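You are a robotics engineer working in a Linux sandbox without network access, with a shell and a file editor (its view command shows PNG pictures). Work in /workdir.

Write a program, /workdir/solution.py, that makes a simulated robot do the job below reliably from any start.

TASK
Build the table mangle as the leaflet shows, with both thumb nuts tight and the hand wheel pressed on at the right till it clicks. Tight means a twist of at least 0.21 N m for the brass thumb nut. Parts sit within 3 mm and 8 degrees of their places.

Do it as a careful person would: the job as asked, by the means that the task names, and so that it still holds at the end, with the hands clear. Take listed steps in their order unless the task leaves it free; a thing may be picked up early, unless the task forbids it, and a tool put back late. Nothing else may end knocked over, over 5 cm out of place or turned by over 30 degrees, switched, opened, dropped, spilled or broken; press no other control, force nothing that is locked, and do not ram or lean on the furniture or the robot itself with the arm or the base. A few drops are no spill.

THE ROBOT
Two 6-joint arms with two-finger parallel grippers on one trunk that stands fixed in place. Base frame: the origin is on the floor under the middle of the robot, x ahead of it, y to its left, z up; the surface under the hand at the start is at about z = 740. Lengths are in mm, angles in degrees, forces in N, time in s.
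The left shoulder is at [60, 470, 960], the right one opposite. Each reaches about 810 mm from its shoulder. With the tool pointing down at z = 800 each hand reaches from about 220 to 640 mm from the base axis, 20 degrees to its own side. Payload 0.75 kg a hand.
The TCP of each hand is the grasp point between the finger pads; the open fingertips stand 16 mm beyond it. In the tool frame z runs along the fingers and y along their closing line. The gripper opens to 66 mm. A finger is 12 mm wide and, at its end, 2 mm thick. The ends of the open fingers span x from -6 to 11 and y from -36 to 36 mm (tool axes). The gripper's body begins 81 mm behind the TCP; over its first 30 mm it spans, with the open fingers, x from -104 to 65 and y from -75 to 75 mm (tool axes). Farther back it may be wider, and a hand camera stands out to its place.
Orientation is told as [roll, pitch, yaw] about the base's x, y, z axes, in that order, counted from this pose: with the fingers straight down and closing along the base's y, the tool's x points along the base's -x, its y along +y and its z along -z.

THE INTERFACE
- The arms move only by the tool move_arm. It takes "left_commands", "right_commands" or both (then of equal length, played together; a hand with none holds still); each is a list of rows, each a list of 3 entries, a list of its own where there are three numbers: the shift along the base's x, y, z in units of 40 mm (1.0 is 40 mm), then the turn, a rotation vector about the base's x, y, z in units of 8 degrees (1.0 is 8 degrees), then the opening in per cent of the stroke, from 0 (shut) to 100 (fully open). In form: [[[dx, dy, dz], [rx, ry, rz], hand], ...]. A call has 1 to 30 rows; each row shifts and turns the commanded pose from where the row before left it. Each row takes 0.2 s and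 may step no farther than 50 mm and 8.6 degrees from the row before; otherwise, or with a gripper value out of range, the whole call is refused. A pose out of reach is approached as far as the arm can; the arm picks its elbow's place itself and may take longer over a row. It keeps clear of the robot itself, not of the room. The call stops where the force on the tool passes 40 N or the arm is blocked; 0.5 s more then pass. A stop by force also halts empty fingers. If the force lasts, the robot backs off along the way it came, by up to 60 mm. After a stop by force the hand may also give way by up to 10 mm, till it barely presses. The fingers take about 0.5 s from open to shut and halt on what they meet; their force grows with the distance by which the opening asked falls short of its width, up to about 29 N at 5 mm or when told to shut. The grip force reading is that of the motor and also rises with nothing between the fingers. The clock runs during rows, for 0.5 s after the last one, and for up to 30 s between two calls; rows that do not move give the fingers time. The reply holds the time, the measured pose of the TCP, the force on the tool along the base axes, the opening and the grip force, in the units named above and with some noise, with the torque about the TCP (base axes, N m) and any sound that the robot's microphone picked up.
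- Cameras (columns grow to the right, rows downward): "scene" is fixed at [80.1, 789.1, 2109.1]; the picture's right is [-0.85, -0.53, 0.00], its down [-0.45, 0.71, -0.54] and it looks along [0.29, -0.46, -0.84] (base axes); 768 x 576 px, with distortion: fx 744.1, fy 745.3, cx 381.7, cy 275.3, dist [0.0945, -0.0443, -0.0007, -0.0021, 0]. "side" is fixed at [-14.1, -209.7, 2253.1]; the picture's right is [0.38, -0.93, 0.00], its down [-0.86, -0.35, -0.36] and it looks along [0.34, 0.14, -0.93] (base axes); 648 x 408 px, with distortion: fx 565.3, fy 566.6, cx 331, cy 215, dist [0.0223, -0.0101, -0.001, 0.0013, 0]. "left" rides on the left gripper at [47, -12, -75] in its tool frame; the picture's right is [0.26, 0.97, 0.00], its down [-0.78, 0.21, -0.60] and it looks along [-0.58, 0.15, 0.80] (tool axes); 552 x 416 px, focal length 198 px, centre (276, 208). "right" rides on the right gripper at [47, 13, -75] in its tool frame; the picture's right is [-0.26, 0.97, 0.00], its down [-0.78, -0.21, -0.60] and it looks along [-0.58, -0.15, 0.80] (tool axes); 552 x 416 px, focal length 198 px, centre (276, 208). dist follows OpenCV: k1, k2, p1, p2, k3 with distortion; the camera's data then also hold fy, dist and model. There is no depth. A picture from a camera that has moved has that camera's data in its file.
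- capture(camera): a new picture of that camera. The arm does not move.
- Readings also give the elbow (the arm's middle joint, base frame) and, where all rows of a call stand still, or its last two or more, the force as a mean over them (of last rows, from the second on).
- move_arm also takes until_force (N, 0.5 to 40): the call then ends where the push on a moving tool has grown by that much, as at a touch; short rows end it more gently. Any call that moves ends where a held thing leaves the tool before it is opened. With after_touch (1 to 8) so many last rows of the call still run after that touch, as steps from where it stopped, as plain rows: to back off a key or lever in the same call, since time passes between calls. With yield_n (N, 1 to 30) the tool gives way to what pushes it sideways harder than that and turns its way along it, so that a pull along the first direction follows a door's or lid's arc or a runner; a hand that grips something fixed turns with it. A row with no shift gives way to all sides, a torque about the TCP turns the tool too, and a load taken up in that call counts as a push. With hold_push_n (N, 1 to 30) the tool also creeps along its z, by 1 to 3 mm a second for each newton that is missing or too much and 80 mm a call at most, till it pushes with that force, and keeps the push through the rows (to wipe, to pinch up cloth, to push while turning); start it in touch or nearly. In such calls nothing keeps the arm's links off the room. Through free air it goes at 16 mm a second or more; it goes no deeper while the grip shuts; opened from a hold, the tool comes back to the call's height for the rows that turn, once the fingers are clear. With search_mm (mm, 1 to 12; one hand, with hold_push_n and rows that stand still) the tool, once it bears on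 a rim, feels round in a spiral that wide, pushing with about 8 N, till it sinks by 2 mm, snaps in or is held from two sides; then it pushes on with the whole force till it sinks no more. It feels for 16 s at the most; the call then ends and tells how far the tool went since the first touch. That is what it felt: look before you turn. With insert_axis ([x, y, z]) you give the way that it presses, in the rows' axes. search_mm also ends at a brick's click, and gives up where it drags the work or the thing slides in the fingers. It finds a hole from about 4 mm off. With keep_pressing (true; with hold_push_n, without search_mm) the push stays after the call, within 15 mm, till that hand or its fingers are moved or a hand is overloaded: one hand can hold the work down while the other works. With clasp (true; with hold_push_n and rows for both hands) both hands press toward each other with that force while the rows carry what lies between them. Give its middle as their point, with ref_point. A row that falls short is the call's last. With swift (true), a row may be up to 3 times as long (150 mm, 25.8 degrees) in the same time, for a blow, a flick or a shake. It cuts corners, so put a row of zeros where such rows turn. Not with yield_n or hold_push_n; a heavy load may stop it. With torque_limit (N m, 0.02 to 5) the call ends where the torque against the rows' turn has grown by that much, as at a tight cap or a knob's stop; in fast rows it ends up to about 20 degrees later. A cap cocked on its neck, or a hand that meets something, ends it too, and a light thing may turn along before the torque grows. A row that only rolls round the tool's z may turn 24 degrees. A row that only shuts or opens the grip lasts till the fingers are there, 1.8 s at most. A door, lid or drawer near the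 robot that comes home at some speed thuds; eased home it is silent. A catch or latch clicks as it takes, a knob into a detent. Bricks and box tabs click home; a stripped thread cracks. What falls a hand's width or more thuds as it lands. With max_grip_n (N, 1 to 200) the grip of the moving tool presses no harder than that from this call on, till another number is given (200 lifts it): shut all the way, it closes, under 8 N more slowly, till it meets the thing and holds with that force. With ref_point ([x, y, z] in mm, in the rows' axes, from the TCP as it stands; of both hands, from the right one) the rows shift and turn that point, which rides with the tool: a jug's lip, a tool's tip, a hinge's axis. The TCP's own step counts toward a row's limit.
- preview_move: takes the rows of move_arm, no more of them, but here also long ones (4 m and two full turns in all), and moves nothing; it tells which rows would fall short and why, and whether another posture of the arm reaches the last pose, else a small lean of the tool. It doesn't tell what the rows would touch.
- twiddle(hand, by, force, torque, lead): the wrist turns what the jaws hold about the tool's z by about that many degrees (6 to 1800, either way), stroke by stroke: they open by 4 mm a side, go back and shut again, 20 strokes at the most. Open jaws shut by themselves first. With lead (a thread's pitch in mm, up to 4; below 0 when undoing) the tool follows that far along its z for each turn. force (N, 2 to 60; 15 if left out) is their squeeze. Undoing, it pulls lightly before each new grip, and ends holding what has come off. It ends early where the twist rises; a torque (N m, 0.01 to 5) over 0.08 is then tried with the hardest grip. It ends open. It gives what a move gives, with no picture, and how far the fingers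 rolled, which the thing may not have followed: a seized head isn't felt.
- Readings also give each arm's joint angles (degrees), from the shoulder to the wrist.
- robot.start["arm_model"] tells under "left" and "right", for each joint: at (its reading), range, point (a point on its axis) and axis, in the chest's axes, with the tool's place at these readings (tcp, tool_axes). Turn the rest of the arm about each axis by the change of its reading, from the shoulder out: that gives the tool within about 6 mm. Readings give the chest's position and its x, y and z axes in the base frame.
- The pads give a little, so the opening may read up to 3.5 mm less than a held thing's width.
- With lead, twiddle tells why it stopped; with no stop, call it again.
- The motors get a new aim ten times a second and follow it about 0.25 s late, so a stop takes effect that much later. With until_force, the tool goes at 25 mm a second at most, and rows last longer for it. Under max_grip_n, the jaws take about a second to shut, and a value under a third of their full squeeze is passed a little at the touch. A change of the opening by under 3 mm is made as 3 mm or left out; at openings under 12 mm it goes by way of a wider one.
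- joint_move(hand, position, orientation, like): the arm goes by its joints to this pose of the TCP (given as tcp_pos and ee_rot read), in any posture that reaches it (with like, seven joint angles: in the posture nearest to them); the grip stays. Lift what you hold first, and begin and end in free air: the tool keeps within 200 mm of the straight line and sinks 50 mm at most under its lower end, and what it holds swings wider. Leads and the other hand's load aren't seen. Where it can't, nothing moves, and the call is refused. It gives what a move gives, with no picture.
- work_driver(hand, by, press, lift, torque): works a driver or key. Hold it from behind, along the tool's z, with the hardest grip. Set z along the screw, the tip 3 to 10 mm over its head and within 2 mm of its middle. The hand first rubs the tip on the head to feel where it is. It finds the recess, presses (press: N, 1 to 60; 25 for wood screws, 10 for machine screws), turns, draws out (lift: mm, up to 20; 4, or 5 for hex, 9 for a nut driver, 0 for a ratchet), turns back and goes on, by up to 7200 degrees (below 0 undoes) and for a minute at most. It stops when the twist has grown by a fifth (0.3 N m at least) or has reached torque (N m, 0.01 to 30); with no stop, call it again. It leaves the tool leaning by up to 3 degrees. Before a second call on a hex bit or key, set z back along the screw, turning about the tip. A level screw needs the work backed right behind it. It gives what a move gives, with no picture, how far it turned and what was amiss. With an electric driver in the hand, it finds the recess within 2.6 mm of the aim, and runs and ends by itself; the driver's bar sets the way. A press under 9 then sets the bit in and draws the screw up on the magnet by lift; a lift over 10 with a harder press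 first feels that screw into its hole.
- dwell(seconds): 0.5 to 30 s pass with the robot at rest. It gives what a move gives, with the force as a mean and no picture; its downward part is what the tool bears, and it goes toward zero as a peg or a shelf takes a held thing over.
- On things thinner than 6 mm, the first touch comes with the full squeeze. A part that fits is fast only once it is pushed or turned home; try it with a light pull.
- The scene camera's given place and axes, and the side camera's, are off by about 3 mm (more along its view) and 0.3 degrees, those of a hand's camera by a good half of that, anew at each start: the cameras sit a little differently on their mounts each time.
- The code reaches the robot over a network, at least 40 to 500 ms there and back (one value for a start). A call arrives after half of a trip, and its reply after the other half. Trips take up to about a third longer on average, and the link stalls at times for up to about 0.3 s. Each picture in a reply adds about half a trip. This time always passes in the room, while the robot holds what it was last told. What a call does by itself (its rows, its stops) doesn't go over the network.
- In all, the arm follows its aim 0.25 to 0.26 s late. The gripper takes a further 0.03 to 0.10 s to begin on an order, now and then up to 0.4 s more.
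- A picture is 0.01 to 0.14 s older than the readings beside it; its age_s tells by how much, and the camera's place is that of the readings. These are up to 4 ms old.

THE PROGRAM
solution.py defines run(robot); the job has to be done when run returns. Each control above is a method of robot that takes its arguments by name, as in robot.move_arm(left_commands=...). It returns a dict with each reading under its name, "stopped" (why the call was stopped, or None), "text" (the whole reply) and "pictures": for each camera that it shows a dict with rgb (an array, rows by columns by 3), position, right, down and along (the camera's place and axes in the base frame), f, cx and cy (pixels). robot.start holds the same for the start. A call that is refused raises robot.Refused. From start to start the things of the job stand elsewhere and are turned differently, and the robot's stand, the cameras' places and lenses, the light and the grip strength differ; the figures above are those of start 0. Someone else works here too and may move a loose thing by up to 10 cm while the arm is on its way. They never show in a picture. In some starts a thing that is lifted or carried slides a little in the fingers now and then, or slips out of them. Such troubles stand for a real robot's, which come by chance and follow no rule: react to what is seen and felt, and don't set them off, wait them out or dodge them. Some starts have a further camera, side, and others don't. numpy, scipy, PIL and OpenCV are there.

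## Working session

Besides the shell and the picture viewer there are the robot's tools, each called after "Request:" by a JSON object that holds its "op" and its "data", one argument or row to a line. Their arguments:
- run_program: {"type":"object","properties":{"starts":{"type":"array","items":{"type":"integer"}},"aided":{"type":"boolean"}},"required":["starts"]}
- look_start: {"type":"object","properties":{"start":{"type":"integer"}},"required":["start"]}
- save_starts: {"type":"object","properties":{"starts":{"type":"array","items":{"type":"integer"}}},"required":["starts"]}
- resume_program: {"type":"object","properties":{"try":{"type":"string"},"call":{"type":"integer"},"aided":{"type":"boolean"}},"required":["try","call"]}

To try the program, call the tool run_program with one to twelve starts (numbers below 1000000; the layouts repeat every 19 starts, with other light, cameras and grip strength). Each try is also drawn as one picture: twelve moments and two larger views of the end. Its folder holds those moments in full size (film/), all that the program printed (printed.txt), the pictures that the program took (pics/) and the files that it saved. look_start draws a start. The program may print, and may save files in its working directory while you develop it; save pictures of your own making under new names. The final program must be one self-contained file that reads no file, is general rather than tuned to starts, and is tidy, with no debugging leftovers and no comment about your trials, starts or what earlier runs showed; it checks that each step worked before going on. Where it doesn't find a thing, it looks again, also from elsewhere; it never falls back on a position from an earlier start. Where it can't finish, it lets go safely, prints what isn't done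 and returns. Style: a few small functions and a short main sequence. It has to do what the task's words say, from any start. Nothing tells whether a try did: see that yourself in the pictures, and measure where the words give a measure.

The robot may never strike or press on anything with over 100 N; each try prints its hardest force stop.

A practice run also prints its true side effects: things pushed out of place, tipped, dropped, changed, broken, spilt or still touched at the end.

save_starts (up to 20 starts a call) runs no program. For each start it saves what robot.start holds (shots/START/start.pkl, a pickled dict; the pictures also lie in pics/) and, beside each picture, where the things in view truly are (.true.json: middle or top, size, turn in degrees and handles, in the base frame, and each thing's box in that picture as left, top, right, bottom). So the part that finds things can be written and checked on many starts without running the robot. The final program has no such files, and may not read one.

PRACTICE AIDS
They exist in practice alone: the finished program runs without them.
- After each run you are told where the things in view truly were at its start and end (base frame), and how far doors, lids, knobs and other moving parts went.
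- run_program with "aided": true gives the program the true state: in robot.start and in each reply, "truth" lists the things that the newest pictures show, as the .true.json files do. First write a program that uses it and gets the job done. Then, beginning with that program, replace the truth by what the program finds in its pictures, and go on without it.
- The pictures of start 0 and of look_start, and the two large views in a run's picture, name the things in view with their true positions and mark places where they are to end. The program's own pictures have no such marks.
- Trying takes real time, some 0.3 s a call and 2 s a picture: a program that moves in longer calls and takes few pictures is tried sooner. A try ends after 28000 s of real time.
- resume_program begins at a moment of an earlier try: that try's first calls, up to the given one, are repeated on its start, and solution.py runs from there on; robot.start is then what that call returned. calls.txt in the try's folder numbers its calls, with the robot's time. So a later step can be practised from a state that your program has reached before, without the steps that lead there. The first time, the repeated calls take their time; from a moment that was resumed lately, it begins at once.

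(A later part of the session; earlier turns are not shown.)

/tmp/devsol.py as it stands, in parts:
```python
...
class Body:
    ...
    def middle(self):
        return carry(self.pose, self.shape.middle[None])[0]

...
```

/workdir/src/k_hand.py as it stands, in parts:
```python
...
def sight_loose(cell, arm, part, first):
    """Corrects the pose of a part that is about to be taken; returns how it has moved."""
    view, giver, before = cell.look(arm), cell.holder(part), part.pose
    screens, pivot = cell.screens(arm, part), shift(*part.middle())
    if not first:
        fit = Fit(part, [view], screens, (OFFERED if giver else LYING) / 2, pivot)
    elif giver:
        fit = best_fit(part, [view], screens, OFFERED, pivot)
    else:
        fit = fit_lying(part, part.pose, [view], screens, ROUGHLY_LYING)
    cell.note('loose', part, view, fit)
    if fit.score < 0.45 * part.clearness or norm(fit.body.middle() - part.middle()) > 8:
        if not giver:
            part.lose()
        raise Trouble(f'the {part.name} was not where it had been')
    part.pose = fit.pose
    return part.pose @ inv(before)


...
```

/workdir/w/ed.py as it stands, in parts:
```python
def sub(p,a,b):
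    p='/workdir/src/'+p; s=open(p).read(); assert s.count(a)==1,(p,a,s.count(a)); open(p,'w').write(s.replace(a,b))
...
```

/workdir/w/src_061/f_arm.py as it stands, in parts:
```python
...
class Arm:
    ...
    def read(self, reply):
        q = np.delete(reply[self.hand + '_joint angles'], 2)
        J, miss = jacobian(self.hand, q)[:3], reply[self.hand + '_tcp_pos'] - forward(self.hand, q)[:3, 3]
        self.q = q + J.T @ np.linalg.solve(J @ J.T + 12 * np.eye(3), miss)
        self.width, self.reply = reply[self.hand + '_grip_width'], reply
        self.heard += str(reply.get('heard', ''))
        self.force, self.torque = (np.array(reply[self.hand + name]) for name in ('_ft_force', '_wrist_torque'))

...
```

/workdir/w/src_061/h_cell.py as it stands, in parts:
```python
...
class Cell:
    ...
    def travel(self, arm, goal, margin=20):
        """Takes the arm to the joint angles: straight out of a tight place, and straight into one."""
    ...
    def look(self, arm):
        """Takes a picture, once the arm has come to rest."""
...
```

```bash
cd /workdir && cat src/f_arm.py src/h_cell.py
```

```text
# ---------------------------------------------------------------- moving one arm

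STROKE = 66.0
ROW_GRAIN = np.repeat([0.1, 0.01], 3)  # to which the robot rounds a row's shift and turn
ARM_WEIGHTS = np.array([9.5, 6.9, 3.7])  # N, lumped at the elbow, the wrist and the TCP
SOFTNESS = np.array([0, 0.171, 0.14, 0.53, 0.4, 0])  # degrees that each joint sags under 1 N m
GIVE = np.array([0.8, 0.27, 0.3, 1.2, 0.37, 0])  # the same for what the hand pushes against
FRICTION, FRICTION_GROWTH = np.array([0.07, 0.29, 0.45, 0.19, 0.2, 0.14]), np.array([0, 0.082, 0, 0, 0, 0])
MOST_STRAIN = 11.2  # N m; near this torque the shoulder rises slowly, beyond it not at all
MOST_WAIST_TORQUE = 7.7
ROUGH, FINE = np.array([4, 4, 6, 2, 2, 2]), np.array([1.5, 1.5, 2, 1.5, 1.5, 1.5])


class Stopped(Trouble):
    """The robot ended a move early."""


class Arm:
    """One arm. Poses are true ones; joint angles are as the arm reads them.

    A joint sags under its load, and only moves once its aim is far enough ahead to overcome
    its friction; so all aims lead by that much."""

    def __init__(self, robot, hand):
        self.robot, self.hand = robot, hand
        self.errors, self.drift, self.opening, self.load, self.heard = np.zeros(15), np.eye(4), 100, None, ''
        self.read(robot.start)
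        self.forget_aim()
        picture = robot.start['pictures'][hand]
        self.focal, self.centre = picture['f'], np.array([picture['cx'], picture['cy']])
        self.mount = inv(forward(hand, self.q)) @ camera_pose(picture)
        self.table_tone = None

    def read(self, reply):
        q = np.delete(reply[self.hand + '_joint angles'], 2)
        J, miss = jacobian(self.hand, q)[:3], reply[self.hand + '_tcp_pos'] - forward(self.hand, q)[:3, 3]
        self.q = q + J.T @ np.linalg.solve(J @ J.T + 12 * np.eye(3), miss)
        self.width, self.reply = reply[self.hand + '_grip_width'], reply
        self.heard += str(reply.get('heard', ''))
        self.force, self.torque = (np.array(reply[self.hand + name]) for name in ('_ft_force', '_wrist_torque'))

    def base(self):
        return self.drift @ shift(*self.errors[12:])

    def tool(self, q=None):
        return self.base() @ forward(self.hand, (self.q if q is None else q) + self.errors[:6])

    def load_pose(self):
        return self.tool() @ self.load.in_tool

    def joints(self, tool, bend=None):
        bend = self.q[4] if bend is None else bend
        return inverse(self.hand, inv(self.base()) @ tool, bend) - self.errors[:6]

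    def camera_in_tool(self):
        return self.mount @ pose_of(self.errors[6:12])

    def pieces(self, q, width):
        """Shapes of the arm, with their poses at joint angles q and the spacing to test them at."""
        upper, fore, _, tool = (self.base() @ link for link in links(self.hand, q + self.errors[:6]))
        return [(UPPER_LINK, upper, 25), (FORE_LINK, fore, 12), *hand_pieces(self.hand, tool, width)]

    def bodies(self):
        return [Body(shape, pose) for shape, pose, _ in self.pieces(self.q, self.width)]

    def torques(self, q, load=None):
        """What each joint has to bear against gravity."""
        load = load or self.load
        nudged = links(self.hand, np.asarray(q)[..., None, :] + 0.01 * np.eye(7, 6))[1:]
        energy = np.stack([link[..., 2, 3] for link in nudged], -1) @ (ARM_WEIGHTS + [0, 0, load.weight if load else 0])
        return np.degrees(energy[..., :6] - energy[..., 6:]) / 10

    def strain(self, q, load=None):
        return -self.torques(q, load)[..., 1]

    def aims(self, q, heading):
        """Joint aims that leave the arm at q, each joint having last moved the way of its heading."""
        torques = self.torques(q)
        return q + SOFTNESS * torques + heading * (FRICTION + FRICTION_GROWTH * abs(torques))

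    def forget_aim(self):
        self.aim, self.aim_known, self.heading = forward(self.hand, self.q), False, np.zeros(6)

    def take_in(self, reply):
        self.read(reply)
        if reply['stopped'] or 'out of reach' in reply['text']:
            self.forget_aim()
        if reply['stopped']:
            raise Stopped(f'the {self.hand} arm was {reply["stopped"]}')

    def send(self, aims, lengths, fingers=None, **options):
        """Sets the fingers, if asked, and plays rows that lead through the poses; each takes at least its length in rows."""
        rows = []
        if fingers is not None:
            self.opening = float(np.clip(100 * fingers / STROKE, 0, 100))
            rows.append([[0, 0, 0], [0, 0, 0], self.opening])
        for aim, length in zip(aims, lengths):
            step = step_between(self.aim, aim)
            for left in range(int(max(norm(step[:3]) / 48, norm(step[3:]) / 8.3, length)) + 1, 0, -1):
                step = np.round(step_between(self.aim, aim) / left / ROW_GRAIN) * ROW_GRAIN
                rows.append([(step[:3] / 40).tolist(), (step[3:] / 8).tolist(), self.opening])
                self.aim = stepped(self.aim, step)
        for i in range(0, len(rows), 30):
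            try:
                self.take_in(self.robot.move_arm(**{self.hand + '_commands': rows[i:i + 30]}, **options))
            except self.robot.Refused as refusal:
                self.forget_aim()
                raise Trouble(f'the {self.hand} arm refused a move: {refusal}')

    def set_fingers(self, width, **options):
        self.send([self.aim], [0], width, **options)

    def drive(self, path, pace=0, push=np.zeros(3), **options):
        """Goes through the joint angles of the path; each takes one row, or pace rows if that is more.

        The joints lead by as much more as they give way when the hand exerts the force push."""
        path = np.array(path)
        if np.isnan(path).any() or abs(np.diff([self.q, *path], axis=0)).max() > 45:
            raise Trouble(f'the {self.hand} arm cannot go that way')
        if not self.aim_known:
            self.joint_move(self.q)
        steps, headings = np.diff([self.q, *path], axis=0), []
        for step in steps:
            self.heading = np.where(abs(step) > 0.04 / len(path), np.sign(step), self.heading * 0.5 ** (1 / len(path)))
            headings.append(self.heading)
        rising_rate = np.maximum(2.2 * (MOST_STRAIN + 0.3 - self.strain(path)), 0.3)
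        lead = GIVE * np.degrees(push @ jacobian(self.hand, path[-1])[:3]) / 1000
        self.send(forward(self.hand, self.aims(path, np.array(headings)) + lead),
                  np.maximum(-steps[:, 1] / rising_rate, pace - 1), **options)

    def joint_move(self, q):
        """Returns whether the robot took the move."""
        heading = np.clip(q - self.q, -1, 1)
        aim = self.aims(q, heading)
        tool = forward(self.hand, aim)
        angles = Rotation.from_matrix((tool @ turn(Y, 180))[:3, :3]).as_euler('xyz', degrees=True)
        try:
            reply = self.robot.joint_move(hand=self.hand, position=tool[:3, 3].tolist(),
                                          orientation=angles.tolist(), like=np.insert(aim, 2, 0).tolist())
        except self.robot.Refused:
            return False
        self.aim, self.aim_known, self.heading = tool, True, heading
        self.take_in(reply)
        return True

    def swing(self, q):
        """Goes straight through joint space to joint angles nearby; by rows where the shoulder needs time."""
        heavy = q[1] < self.q[1] - 2 and self.strain([self.q, q]).max() > 9.8
        if heavy or not self.joint_move(q):
            self.drive(fill_in([self.q, q], 30)[1:])
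        if abs(q - self.q).max() > 20:
            raise Trouble(f'the {self.hand} arm did not get where it was sent')

    def glide(self, goal, spacing=8, **options):
        """Goes straight to the tool pose, by about spacing mm a row."""
        start, step = self.tool(), step_between(self.tool(), goal)
        count = int(max(norm(step[:3]), 2 * norm(step[3:])) / spacing) + 1
        self.drive(self.joints(np.array([stepped(start, step * (k + 1) / count) for k in range(count)])), **options)

    def settle(self, goal, within=FINE, tries=6, point=np.eye(4)):
        """Corrects until the pose point, which rides with the tool, is where the goal puts it.

        Returns the step that is left."""
        for k in range(tries + 1):
            here = self.tool() @ point
            miss = step_between(here, goal @ point)
            if norm(miss / within) < 1 or k == tries:
                return miss
            J = step_between(here, self.tool(self.q + 0.01 * np.eye(6)) @ point).T / 0.01 / within[:, None]
            damping = np.diag([1, 3, 1, 1, 1, 1]) * 0.06 / within[3] ** 2
            self.drive([self.q + np.linalg.solve(J.T @ J + damping, J.T @ (miss / within))])


def hand_pieces(hand, tool, width):
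    return [(PALM[hand], tool, 9), *[(FINGER, pose, 4) for pose in finger_poses(tool, width)]]
# ---------------------------------------------------------------- the work cell

PARKED = np.array([0, -10, 75, 0, 100, 0.0])
ERROR_DOUBT = np.array([1.3, 0.7, 0.7, 3.5, 1.8, 4, 1.2, 1.2, 2.2, 0.15, 0.15, 0.15, 2.2, 2.2, 1.5])
SIGHT_DOUBT, GUESS_DOUBT = np.repeat([0.5, 0.15], 3), np.repeat([18, 4], 3)


class Cell:
    """Both arms and what is known of the things around them."""

    def __init__(self, robot):
        self.robot, self.random = robot, np.random.default_rng(0)
        self.arms = {hand: Arm(robot, hand) for hand in SIDE}
        self.frame, self.table, self.rest = Body(FRAME), Body(TABLE), Body(REST)
        self.parts, self.sightings, self.unseen, self.rest_home = make_parts(), [], [], None

    def note(self, *_):
        pass

    def other(self, arm):
        return self.arms['left' if arm.hand == 'right' else 'right']

    def holder(self, part):
        return next((arm for arm in self.arms.values() if arm.load is part), None)

    def things(self, *without):
        """The bodies on the table whose place is known."""
        for arm in self.arms.values():
            if arm.load:
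                arm.load.pose = arm.load_pose()
        return [body for body in (self.frame, self.rest, *self.parts) if body.pose is not None and body not in without]

    def screens(self, arm, *without):
        """The bodies that may hide something from the arm's camera."""
        return self.things(*without) + self.other(arm).bodies()

    def room(self, arm, q, width=None, far=25, with_other=True):
        """Least distance of the arm and its load from all else, for each row of joint angles."""
        pieces = arm.pieces(q, arm.width if width is None else width)
        fixed = self.things(arm.load) + [self.table, PLATFORM] + self.unseen
        others = self.other(arm).bodies() if with_other else []
        least = [gaps(shape, poses, fixed, spacing, far) for shape, poses, spacing in pieces]
        least += [gaps(shape, poses, others, 25, far + 15) - 15 for shape, poses, _ in pieces]
        if arm.load:
            carried = arm.tool(q) @ arm.load.in_tool
            least.append(gaps(arm.load.shape, carried, fixed + others, 5, far))
            least.append(gaps(arm.load.shape, inv(pieces[1][1]) @ carried, [Body(FORE_LINK, np.eye(4))], 12, far))
        return np.min(least, axis=0)

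    def is_free(self, arm, a, b, margin):
        """Whether the arm keeps its distance on the straight way between two rows of joint angles."""
        q = fill_in([a, *stages(a, b)], 14)
        if b[1] < a[1] - 1 and arm.strain(q).max() > max(MOST_STRAIN, arm.strain(a) + 0.03):
            return False
        need = min(margin, self.room(arm, q[[0, -1]], far=margin + 3).min() - 2)
        return all((self.room(arm, q[k::4], far=margin + 1) > need).all() for k in range(min(4, len(q))))

    def way_out(self, arm, q, margin):
        """Joint angles at which the arm has more room, the tool having gone straight there from q."""
        tool, start = arm.tool(q), self.room(arm, q[None], far=margin)[0]
        if start >= margin:
            return q
        usual = np.array([[0, 0, 1], -tool[:3, 2]])
        directions = unit(np.vstack([usual, usual.mean(0) + 0.5 * self.random.normal(size=(30, 3))]))
        tools = np.tile(tool, (len(directions), 17, 1, 1))
        tools[..., :3, 3] += directions[:, None] * np.arange(0, 170, 10)[:, None]
        ways = arm.joints(tools, q[4])
        room = self.room(arm, np.nan_to_num(ways).reshape(-1, 6), far=margin).reshape(len(ways), -1)
        fine = (room > start - 1) & (leeway(ways) > min(leeway(q) - 1, 2))
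        merit = room - np.cumsum(np.where(fine, 0.1 + 1 / np.maximum(room, 1), np.inf), axis=1)
        return ways[np.unravel_index(merit.argmax(), merit.shape)]

    def corners(self, arm, start, goal, margin):
        """The corners of a free way between two rows of joint angles; ways grow from both ends till they can be joined."""
        outs, ins = [[start]], [[goal]]
        if self.is_free(arm, start, goal, margin):
            return [goal]
        for k in range(200):
            for ways in (outs, ins):
                way = ways[0 if k < 25 else self.random.integers(len(ways))]
                q = self.wander(way[-1], k)
                if self.room(arm, q[None], far=margin)[0] >= margin and self.is_free(arm, way[-1], q, margin):
                    ways.append([*way, q])
                    if self.is_free(arm, outs[-1][-1], ins[-1][-1], margin):
                        return outs[-1][1:] + ins[-1][::-1]
        raise NoWay(f'no free way for the {arm.hand} arm')

    def travel(self, arm, goal, margin=20):
        """Takes the arm to the joint angles: straight out of a tight place, and straight into one."""
        if np.isnan(goal).any():
            raise NoWay(f'the {arm.hand} arm cannot reach that far')
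        arm.drift = np.eye(4)
        start, end = (self.way_out(arm, q, margin + 2) for q in (arm.q, goal))
        corners = self.corners(arm, start, end, margin)
        if abs(start - arm.q).max() > 0.1:
            arm.glide(arm.tool(start), 14)
        for a, b in itertools.pairwise([start, *corners]):
            for q in stages(a, b):
                arm.swing(q)
        if abs(end - goal).max() > 0.1:
            arm.glide(arm.tool(goal), 14)

    def wander(self, q, k):
        """Joint angles near q: above and behind it at first, and ever more random as k grows."""
        lift = 6 + 3 * min(k, 8) if k < 25 else self.random.uniform(-8, 16)
        q = q + [0, -lift, 0.3 * lift, 0, 0, 0] + self.random.normal(size=6) * min(max(k - 2, 0), 15)
        q[4] = np.clip(q[4], -95, 115) if abs(q[4]) > 12 else np.copysign(12, q[4])
        return np.clip(q, [-100, -55, 20, -165, -95, -165], [100, 68, 150, 165, 115, 165])

    def park(self, arm):
        if abs(arm.q - PARKED).max() > 8:
            self.travel(arm, PARKED)

    def viewpoints(self, arm, target, distances, count=1500, steepest=85, flattest=25):
        """Joint angles at which the camera looks at the target point from about those distances."""
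        u = self.random.uniform
        aim = turn(Z, u(0, 360, count)) @ turn(Y, 90 + u(flattest, steepest, count))
        aim[:, :3, 3] = target - aim[:, :3, 2] * u(*distances, (count, 1))
        cameras = aim @ turn(Z, u(0, 360, count)) @ turn(X, u(-25, -5, count))
        q = arm.joints(cameras @ inv(arm.camera_in_tool()), 1)
        return q[leeway(q) > 4]

    def go_look(self, arm, points, distances, cost=None, margin=25, without=(), **limits):
        """Moves the camera to where it sees most of the points, and takes a picture."""
        q = self.viewpoints(arm, points.mean(0), distances, **limits)
        costs = cost(q) if cost else norm((q - arm.q) * [1.5, 1.5, 1, 0.7, 0.7, 0.5], axis=1) / 400
        for first in range(0, len(q), 120):
            order = np.argsort(costs)[first:first + 120]
            order = order[self.room(arm, q[order], far=margin + 1) > margin][:25]
            if len(order):
                break
        else:
            raise NoWay(f'no place for the {arm.hand} camera to look from')
        screens = self.screens(arm, *without)
        best = min(order, key=lambda i: costs[i] - Camera(arm, arm.tool(q[i])).shows(points, screens).mean())
        self.travel(arm, q[best], min(margin, 15 + margin / 2))
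        return self.look(arm)

    def look(self, arm):
        """Takes a picture, once the arm has come to rest."""
        for _ in range(5):
            view = View(arm, self.robot.capture(camera=arm.hand)['pictures'][arm.hand])
            if norm((view.as_read - arm.mount)[:3, 3]) < 0.7:
                break
            arm.read(self.robot.dwell(seconds=1))
        arm.mount = stepped(arm.mount, 0.1 * step_between(arm.mount, view.as_read))
        arm.table_tone = view.balance(self.table.pose, arm.table_tone)
        return view

    def register(self, view, rough=False):
        """Corrects the view's pose by the frame's edges in it."""
        given = self.frame, [view], self.screens(self.arms[view.hand], self.frame)
        if rough:
            fit = Fit(*given, GUESS_DOUBT, view.pose, (8, 6, 4, 3, 3, 2, 2))
        else:
            fit = cautious_fit(*given, 1.5 * SIGHT_DOUBT, 2 * SIGHT_DOUBT, view.pose)
        view.pose = self.frame.pose @ inv(fit.pose) @ view.pose
        return fit

    def calibrate(self):
        """Finds the arms' errors and the frame's pose that best explain all sightings of the frame."""
        def misses(x):
            frame = shift(*x[:3]) @ turn(Z, x[3])
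            errors = dict(zip(self.arms, x[4:].reshape(2, -1)))
            out = [root @ step_between(np.eye(4), seen @ inv(frame) @ view.pose_with(errors[view.hand]))
                   for view, seen, root in self.sightings]
            return np.concatenate([*out, [x[2] - 740], x[4:] / np.tile(ERROR_DOUBT, 2)])

        pose = self.frame.pose
        x = np.r_[pose[:3, 3], step_between(np.eye(4), pose)[5], np.ravel([a.errors for a in self.arms.values()])]
        for loss in ('linear', 'soft_l1'):
            x = least_squares(misses, x, loss=loss, f_scale=2, max_nfev=5, x_scale='jac').x
        self.frame.pose = shift(*x[:3]) @ turn(Z, x[3])
        self.table.pose = self.frame.pose
        for arm, errors in zip(self.arms.values(), x[4:].reshape(2, -1)):
            arm.errors = errors

    def sight_frame(self, view):
        """Adds a picture of the frame to the calibration, if two fits from different guesses agree."""
        guess, fits = view.pose, []
        for k in range(10):
            view.pose = fits[-1][2] if k % 2 else guess
            view.pose = cover(self.frame, view, GUESS_DOUBT * (1 + k / 8), self.random)
            fit = self.register(view, rough=True)
            fits = sorted([*fits, (fit.score, k, view.pose, fit)])
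            if k and fits[-2][0] > 0.52 and norm(step_between(fits[-1][2], fits[-2][2]) / SIGHT_DOUBT) < 2:
                _, _, view.pose, fit = fits[-1]
                root = np.linalg.cholesky(inv(inv(fit.weight) + np.diag(SIGHT_DOUBT ** 2))).T
                self.sightings.append((view, inv(view.pose) @ self.frame.pose, root))
                self.calibrate()
                break
        self.note('sight', view.hand, round(fits[-1][0], 2), len(fits), len(self.sightings))

    def spot_frame(self, views):
        """First guess of the frame's pose: where its shape covers the most green."""
        places = np.array(list(itertools.product(range(450, 760, 10), range(-150, 300, 10), [740])))
        points = FRAME.skin(25)
        ring = carry(shift(-10), box(-90, 90, -155, 155, 0, 0))
        ring = np.vstack([np.linspace(ring[a], ring[b], 12) for a, b in ((0, 2), (2, 6), (6, 4), (4, 0))])
        green = sum(sign * sample(view.share('green'), view.pixels(places[:, None] + cloud)).mean(1)
                    for view in views for sign, cloud in ((1, points), (-1, ring)))
        self.frame.pose = self.table.pose = shift(*places[green.argmax()])
        return green.max() / len(views)

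    def survey_frame(self, arm):
        """Looks at the frame in postures that differ as much as they can; from afar till the arm's errors are known."""
        points, been = carry(self.frame.pose, FRAME.skin(25)), [arm.q]

        def sameness(q):
            spread = norm((q[:, None] - np.array(been)) * [2, 1.5, 1, 0.8, 1, 0.5], axis=2)
            return -np.minimum(spread.min(1), 110) / 150 + spread[:, -1] / 800

        for _ in range(16):
            known = sum(view.hand == arm.hand for view, _, _ in self.sightings)
            if known > 8:
                return
            margin = max(35, 80 - 13 * known)
            self.sight_frame(self.go_look(arm, points, (130 + 1.5 * margin, 270 + margin), sameness, margin, [self.frame]))
            been.append(arm.q)
        raise Trouble(f'the {arm.hand} camera does not show the frame clearly')

    def overview(self, arm, y):
        """A picture of the table around y, from high above its near edge."""
        points = np.array(list(itertools.product(range(380, 760, 60), range(y - 150, y + 151, 50), [760])))

        def slant(q):
            eye = (arm.tool(q) @ arm.camera_in_tool())[:, :3, 3]
            return norm(eye[:, :2] - [420, y], axis=1) / 600 + norm(q - arm.q, axis=1) / 1200
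        return self.go_look(arm, points, (370, 450), slant, flattest=50)

    def find_frame(self):
        """Finds the frame and learns from it how far the arms' readings are off."""
        self.table.pose = shift(590, 0, 740)
        self.unseen = [Body(Shape(any=[box(330, 900, -600, 700, 700, 950), box(720, 999, -600, 700, 700, 1050)]), np.eye(4))]
        left, right = self.arms.values()
        self.park(right)
        views = []
        for y in (100, 0, 200, 300):
            views.append(self.overview(left, y))
            self.spot_frame(views)
            self.sight_frame(views[-1])
            if self.sightings:
                break
        else:
            raise Trouble('the frame was not found')
        self.unseen = [Body(shape, self.frame.pose) for shape in (Shape(any=[box(-260, 300, -600, 600, 0, 50)]), LEAFLET_ZONE)]
        self.survey_frame(left)
        self.park(left)
        self.survey_frame(right)
```

```bash
cd /workdir && python - <<'E'
exec(open('/workdir/w/ed.py').read())
sub('f_arm.py',".max() > 9.8",".max() > 8.7")
sub('h_cell.py',"""        self.travel(arm, q[best], min(margin, 15 + margin / 2))
        return self.look(arm)""","""        try:
            self.travel(arm, q[best], min(margin, 15 + margin / 2))
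        except Stopped as stop:
            print(f'Looking from short of the chosen place: {stop}.')
        return self.look(arm)""")
sub('k_hand.py',"if fit.score < 0.45 * part.clearness or norm(fit.body.middle()","if fit.score < (0.45 if first else 0.25) * part.clearness or norm(fit.body.middle()")
E
cat src/k_hand.py
```

```text
# ---------------------------------------------------------------- taking and placing

# How far a part may be off, in the tool's axes: as the pads shut on it, while it stays put, and when it slides.
PINCHED, HELD = np.array([0.25, 0.7, 0.25, 1, 0.3, 1]), np.array([0.15, 0.2, 0.15, 0.4, 0.3, 0.4])
SLIPPED = np.array([3, 0.4, 3, 1, 7, 1])
# The same in the base's axes: as the other hand offers it, and as it is held before the frame.
OFFERED, LENGTHWISE = np.array([2.5, 2.5, 2.5, 1.2, 1.2, 1.2]), np.array([1.5, 4, 1.5, 0.8, 0.8, 0.8])
PADS = shift(PAD, 0, 6)


def sight_loose(cell, arm, part, first):
    """Corrects the pose of a part that is about to be taken; returns how it has moved."""
    view, giver, before = cell.look(arm), cell.holder(part), part.pose
    screens, pivot = cell.screens(arm, part), shift(*part.middle())
    if not first:
        fit = Fit(part, [view], screens, (OFFERED if giver else LYING) / 2, pivot)
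    elif giver:
        fit = best_fit(part, [view], screens, OFFERED, pivot)
    else:
        fit = fit_lying(part, part.pose, [view], screens, ROUGHLY_LYING)
    cell.note('loose', part, view, fit)
    if fit.score < (0.45 if first else 0.25) * part.clearness or norm(fit.body.middle() - part.middle()) > 8:
        if not giver:
            part.lose()
        raise Trouble(f'the {part.name} was not where it had been')
    part.pose = fit.pose
    return part.pose @ inv(before)


def retrace(part, view, screens):
    part.tracing = Body(trace(view, part, screens), part.in_tool)


def sight_pinched(cell, arm):
    """Measures how the shut fingers have lined the part up, and keeps its looks for later pictures."""
    part, view = arm.load, cell.look(arm)
    screens = cell.screens(arm, part)
    fit = Fit(part, [view], screens, PINCHED, view.tool() @ PADS)
    cell.note('held', part, view, fit)
    part.pose, part.in_tool = fit.pose, inv(view.tool()) @ fit.pose
    retrace(part, view, screens)


def find_swung(part, view, screens):
    """Looks for a held part that may have swung round between the pads; returns whether it was found."""
    pivot = view.tool() @ PADS
    bodies = [Body(part.shape, pivot @ turn(Y, a) @ inv(pivot) @ part.pose) for a in range(-60, 61, 15)]
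    fit = max((best_fit(body, [view], screens, 1.3 * SLIPPED, pivot) for body in bodies), key=lambda fit: fit.score * fit.met)
    if found := fit.score > 0.5 * part.clearness and fit.met > len(part.tracing.shape.points) / 2:
        part.pose, part.in_tool = fit.pose, inv(view.tool()) @ fit.pose
        retrace(part, view, screens)
    return found


def sight_held(cell, arm, at_frame=False):
    """Measures how the part has moved in the hand and, at the frame, where the hand truly is.

    Returns False if the part is not to be seen where it should be."""
    part, view, found = arm.load, cell.look(arm), True
    screens, traced = cell.screens(arm, part), Body(part.tracing.shape, view.tool() @ part.tracing.pose)
    if view.shows(carry(traced.pose, traced.shape.points), screens).sum() > 0.6 * len(traced.shape.points):
        fit = cautious_fit(traced, [view], screens, HELD, SLIPPED, view.tool() @ PADS, (3, 2, 1.5, 1.5))
        cell.note('held', part, view, fit)
        if fit.score > 0.25 * part.clearness:
            moved = PADS @ pose_of(fit.step) @ inv(PADS)
            part.in_tool, part.tracing.pose = moved @ part.in_tool, moved @ part.tracing.pose
        else:
            found = find_swung(part, view, screens)
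    if at_frame:
        before = view.pose
        cell.note('frame', cell.frame, view, cell.register(view))
        arm.drift = view.pose @ inv(before) @ arm.drift
    return found


def sight_from_aside(cell, arm):
    """Has the other hand's camera measure where a long load is, against the frame; it looks across the load's near end."""
    part, other = arm.load, cell.other(arm)
    points = carry(arm.load_pose(), part.shape.skin(8))
    points = points[(points.mean(0) - points)[:, 1] * SIDE[other.hand] > 0.6 * part.shape.radius]

    def askew(q):
        return abs(unit((other.tool(q) @ other.camera_in_tool())[:, :3, 3] - points.mean(0))[:, 1])

    with contextlib.suppress(NoWay):
        for _ in range(3):
            view = cell.go_look(other, points, (130, 190), askew, without=[part], steepest=50)
            cell.note('frame', cell.frame, view, cell.register(view))
            fit = best_fit(part, [view], cell.screens(other, part), LENGTHWISE, shift(*part.middle()))
            cell.note('aside', part, view, fit)
            if fit.score > 0.62 * part.clearness:
                part.in_tool = inv(arm.tool()) @ fit.pose
                break
    cell.park(other)


def grasp(cell, part, move):
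    """Goes to the part, looks at it again and shuts the fingers on it."""
    arm, goal, part.pose = move.arm, move.way[-1] @ move.grip, move.way[-1]
    arm.set_fingers(move.width + WIDE)
    cell.travel(arm, arm.joints(goal @ shift(z=-BACK_OFF), move.bend))
    seen = sight_loose(cell, arm, part, True) @ goal
    if norm(step_between(goal, seen)) > 9:
        raise Trouble(f'the {part.name} lies otherwise than was thought')
    cell.note('settle', arm.settle(seen @ shift(z=-BACK_OFF), ROUGH))
    arm.glide(seen @ shift(z=-4))
    cell.note('glide', step_between(arm.tool(), seen @ shift(z=-4)))
    seen = sight_loose(cell, arm, part, False) @ seen
    cell.note('settle', arm.settle(seen))
    arm.set_fingers(0, max_grip_n=part.squeeze)
    cell.note('width', arm.width, move.width, arm.reply[arm.hand + '_grip_force'], step_between(arm.tool(), seen))
    if not -4 < arm.width - move.width < 3:
        arm.set_fingers(move.width + WIDE)
        arm.glide(arm.tool() @ shift(z=-BACK_OFF))
        raise Trouble(f'the fingers missed the {part.name}')
    if giver := cell.holder(part):
        in_giver, giver.load = inv(giver.tool()) @ part.pose, None
        giver.read(arm.reply)
        part.pose = giver.tool() @ in_giver
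    arm.load, part.in_tool, part.held_width = part, inv(arm.tool()) @ part.pose, move.width
    part.in_tool[1, 3] -= (part.in_tool @ move.grip)[1, 3]
    sight_pinched(cell, arm)


def let_go(cell, arm, spare):
    """Opens the fingers and draws the hand back along them."""
    cell.things()
    part, arm.load = arm.load, None
    arm.drive([arm.q])
    arm.set_fingers(part.held_width + spare)
    arm.glide(arm.tool() @ shift(z=-BACK_OFF))


def take(cell, part, move):
    cell.park(cell.other(move.arm))
    grasp(cell, part, move)
    move.arm.glide(shift(z=30) @ move.arm.tool())
    sight_held(cell, move.arm)


def hand_over(cell, part, move):
    giver, taker = move.arm, move.taker.arm
    cell.park(taker)
    cell.travel(giver, giver.joints(move.way[-1] @ move.grip, move.bend))
    giver.settle(move.way[-1] @ move.grip, ROUGH)
    sight_held(cell, giver)
    width = part.held_width
    grasp(cell, part, move.taker._replace(way=[giver.load_pose()]))
    giver.set_fingers(width + WIDE)
    giver.glide(giver.tool() @ shift(z=-BACK_OFF))
    cell.park(giver)
    sight_held(cell, taker)


def lay(cell, part, move):
    arm = move.arm
    cell.travel(arm, arm.joints(move.way[0] @ move.grip, move.bend))
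    sight_held(cell, arm)
    goal = move.way[-1] @ inv(part.in_tool)
    arm.glide(shift(z=6) @ goal)
    arm.glide(shift(z=-4) @ goal, 4)
    cell.note('lay', step_between(goal, arm.tool()))
    let_go(cell, arm, WIDE)
    part.pose = move.way[-1]


def fetch(cell, part, ways):
    """Gets the part into a hand that can put it in; returns that move."""
    for _ in range(10):
        for lost in [lost for lost in cell.parts if lost.pose is None]:
            find_again(cell, lost)
        if part.shape in ROLLERS:
            bring_near(cell, part)
        move = route(cell, part, ways)[0]
        cell.note('move', move)
        if move.kind == 'put':
            return move
        {'take': take, 'pass': hand_over, 'lay': lay}[move.kind](cell, part, move)
    raise Trouble(f'no good grip on the {part.name}')


def misfit(part, pose, goal, axis):
    """How far a corner of the part at the pose is off the goal at most, across the axis and along it."""
    off = carry(pose, part.shape.corners) - carry(goal, part.shape.corners)
    return norm(np.cross(off, axis), axis=1).max(), abs(off @ axis).max()


def approach(cell, arm, near, gate, axis):
    """Brings the load to the gate in small steps, so that the joints stay wound the same way.

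    Returns the shift by which the arm has to be led to get there."""
    part, lead = arm.load, np.eye(4)
    for gain, tolerance in zip((0.7, 0.4, 0.3, 0.2), np.array([0.6, 0.8, 1, 1.3]) * part.play):
        arm.glide(lead @ near @ inv(part.in_tool))
        for share in (0.4, 0.7, 1):
            arm.drive([arm.joints(lead @ stepped(near, share * step_between(near, gate)) @ inv(part.in_tool))])
        pose = arm.load_pose()
        cell.note('approach', step_between(gate, pose), lead[:3, 3])
        if misfit(part, pose, gate, axis)[0] < tolerance or arm.strain(arm.q) > MOST_STRAIN:
            break
        lead = shift(*np.clip(gain * (gate - pose)[:3, 3], -3, 3)) @ lead
    return lead


def nudge(cell, arm, axis, hardest):
    """Stops steering and only pushes along the axis, ever harder; returns whether the hand got on."""
    start = arm.tool()
    for push in np.arange(1.5, hardest, 2.5):
        arm.drive([arm.joints(shift(*axis) @ arm.tool())], push=push * axis)
        cell.note('nudge', push, step_between(start, arm.tool()), arm.force)
        if (arm.tool() - start)[:3, 3] @ axis > 2:
            return True
    arm.drive([arm.q])
    return False


def slide(cell, arm, start, end):
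    """Steps the load along a line till it is at the end or stuck; returns how far it still has to go."""
    free, back = arm.force, step_between(end, start)
    length, axis = norm(back[:3]), -unit(back[:3])
    aim = left = (end - arm.load_pose())[:3, 3] @ axis
    while left > 0.7:
        if left - aim < (3 if (free - arm.force) @ axis > 4 else 14):
            aim = min(aim, left + 2) - (min(8, left - 10) if 12 < left < length - 11 else 2)
            arm.drive([arm.joints(stepped(end, back * aim / length) @ inv(arm.load.in_tool))])
        elif nudge(cell, arm, axis, 15 if 3 < left < length - 20 else 7 * (arm.load.play < 2)):
            off = (end - arm.load_pose())[:3, 3]
            aim = off @ axis
            end = shift(*aim * axis - off) @ end
        else:
            break
        left = (end - arm.load_pose())[:3, 3] @ axis
        cell.note('slide', round(left, 1), round(aim, 1), step_between(end, arm.load_pose()), arm.force - free)
    return left


def slide_in(cell, arm, gate, end):
    """Returns whether the load got to the end; for a bearing it will do to be well within its slot."""
    left = slide(cell, arm, gate, end)
    if arm.load.shape is BEARING and left < (gate - end)[2, 3] - 25:
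        end = shift(z=left) @ end
    elif left > 3.5:
        return False
    sight_held(cell, arm, at_frame=True)
    cell.note('misfit', np.array(misfit(arm.load, arm.load_pose(), end, unit((end - gate)[:3, 3]))))
    return max(misfit(arm.load, arm.load_pose(), end, unit((end - gate)[:3, 3]))) < 6


def pushing(arm, force):
    """A level force with that component; what the waist cannot give of it comes from stretching the arm."""
    out = (arm.tool()[:3, 3] - shoulder(arm.hand)) * [1, 1, 0]
    excess = abs(np.cross(out, force)[2]) / 1000 / MOST_WAIST_TORQUE
    return force if excess < 1 else (force + out * (excess - 1) * (force @ force) / (out @ force)) / excess


def press_on(cell, arm, gate, end):
    """Steps the load on, pushing ever harder where it is held up; returns whether it snapped in."""
    part, axis = arm.load, unit(end[:3, 3] - gate[:3, 3])
    arm.heard, depth, aim, push = '', 0, 0, 0
    for _ in range(90):
        aim = (depth if push else max(aim, depth)) + 1.3
        try:
            arm.drive([arm.joints(shift(*aim * axis) @ gate @ inv(part.in_tool))], push=pushing(arm, push * axis))
        except Stopped:
            push = min(push, 15)
        off = (arm.load_pose() - gate)[:3, 3]
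        cell.note('press', push, round(aim, 1), off, arm.force, arm.heard)
        if arm.heard or depth < 12 and (push > 7 or norm(np.cross(off, axis)) > 3.5):
            break
        if off @ axis < aim - (0.9 if push else 2.5):
            push = push + 1.5 if push < 37 else 15
        depth = max(depth, off @ axis)
    arm.drive([arm.q])
    return 'snap' in arm.heard


def go_in(cell, arm, gate, end, aside):
    """Returns whether the load, led that much aside, got to the end; the pan, which nothing centres, has to be right on it."""
    shape = arm.load.shape
    there = (press_on if shape is WHEEL else slide_in)(cell, arm, aside @ gate, aside @ end)
    return there and (shape is not PAN or abs(step_between(end, arm.load_pose())[:2]).max() < 1.4)


def withdraw(cell, arm, to, axis):
    """Draws the load back along the axis, as far as the pose; returns whether it came free."""
    pose = arm.load_pose()
    depth = (pose - to)[:3, 3] @ axis
    return depth < 1 or slide(cell, arm, shift(*20 * axis) @ pose, shift(*-depth * axis) @ pose) < 10


def check_grip(cell, part, move):
    found = sight_held(cell, move.arm, at_frame=True)
    if not found or norm(step_between(move.grip, inv(part.in_tool)) / [7, 7, 7, 12, 12, 12]) > 1:
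        raise Trouble(f'the {part.name} has shifted in the fingers')


def insert(cell, part, move):
    """Brings the part along its way; where it catches at the gate, it looks again and tries a little to the sides."""
    arm, (hover, gate, end) = move.arm, move.way
    axis = unit(end[:3, 3] - gate[:3, 3])
    near = stepped(gate, 11 * step_between(gate, hover) / norm(hover[:3, 3] - gate[:3, 3]))
    cell.travel(arm, arm.joints(hover @ move.grip, move.bend))
    check_grip(cell, part, move)
    if part.shape in (PAN, BOARD):
        sight_from_aside(cell, arm)
    arm.settle(hover @ inv(part.in_tool), FINE if part.shape is PAN else ROUGH, point=part.in_tool)
    arm.glide(near @ inv(part.in_tool), 2.5)
    across = unit(np.cross(axis, arm.tool()[:3, :3] @ SIGHT_LINE + [0.01, 0.02, 0]))
    for k, (depth, side) in enumerate(((0, 0), (0, 0), (0, 0), (1.5, 0), (-1.5, 0), (0, 1.5), (0, -1.5), (3, 0), (-3, 0))):
        check_grip(cell, part, move)
        if k == 1 and part.shape.radius > 100:
            sight_from_aside(cell, arm)
        aside = shift(*depth * np.cross(axis, across) + side * across)
        aside = approach(cell, arm, aside @ near, aside @ gate, axis) @ aside
        with contextlib.suppress(Stopped):
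            if go_in(cell, arm, gate, end, aside):
                return
        cell.note('poke')
        if not withdraw(cell, arm, near, axis):
            return
    raise Trouble(f'the {part.name} does not go in')


def fit_seated(cell, view, part, seat):
    """Whether the view shows the part at the seat."""
    part.pose = min((seat @ T for T in part.turns), key=lambda T: norm(step_between(part.pose, T)[3:]))
    cell.note('frame', cell.frame, view, cell.register(view))
    screens = cell.screens(cell.arms[view.hand], part)
    fit = best_fit(part, [view], screens, np.array([1.5, 1.5, 2.5, 3, 3, 3]), shift(*part.middle()))
    cell.note('seat', part, view, fit)
    return fit.score > 0.45 * part.clearness and norm(fit.step[:3]) < 3.5 and norm(fit.step[3:]) < 8


def is_seated(cell, arm, part, seat):
    """Looks whether the part sits at the seat; if it does not seem so, again from elsewhere."""
    if fit_seated(cell, cell.look(arm), part, seat):
        return True
    points = carry(part.pose, part.shape.skin(5 + part.shape.radius / 10))
    views = (cell.go_look(arm, points, (130, 200), flattest=15, steepest=55) for _ in range(2))
    return any(fit_seated(cell, view, part, seat) for view in views)


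def put_down(cell):
    """Lays what a hand holds on the table. That part has to be looked for anew, like one that has slipped out."""
    for arm in cell.arms.values():
        if part := arm.load:
            arm.set_fingers(0)
            if arm.width > max(part.held_width - 5, 1.2):
                ways = [(3 * any_side, [shift(z=30) @ place, place])
                        for any_side in (False, True) for place in free_places(cell, part, any_side)[:16]]
                lay(cell, part, fetch(cell, part, ways))
            else:
                print(f'the {part.name} slipped out of the fingers')
                part.pose, arm.load = arm.load_pose(), None
            part.lose()


def mount(cell, part, ways, seat):
    """Puts the part in its seat; after any trouble on the way, it begins anew."""
    patience = 8
    while patience > 0:
        try:
            put_down(cell)
            move = fetch(cell, part, ways)
            insert(cell, part, move)
            let_go(cell, move.arm, 22 if part.shape is PAN else NARROW)  # the pan needs room to tip flat
            part.seated = is_seated(cell, move.arm, part, seat)
            if part.seated:
                return
            part.lose()
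            raise Trouble(f'the {part.name} does not sit right')
        except Trouble as trouble:
            print(trouble)
            patience -= 3 if isinstance(trouble, Stopped) else 1
            if isinstance(trouble, NoWay) and part.pose is not None and not cell.holder(part):
                part.lose()
    raise Trouble(f'the {part.name} is not in its place')
```

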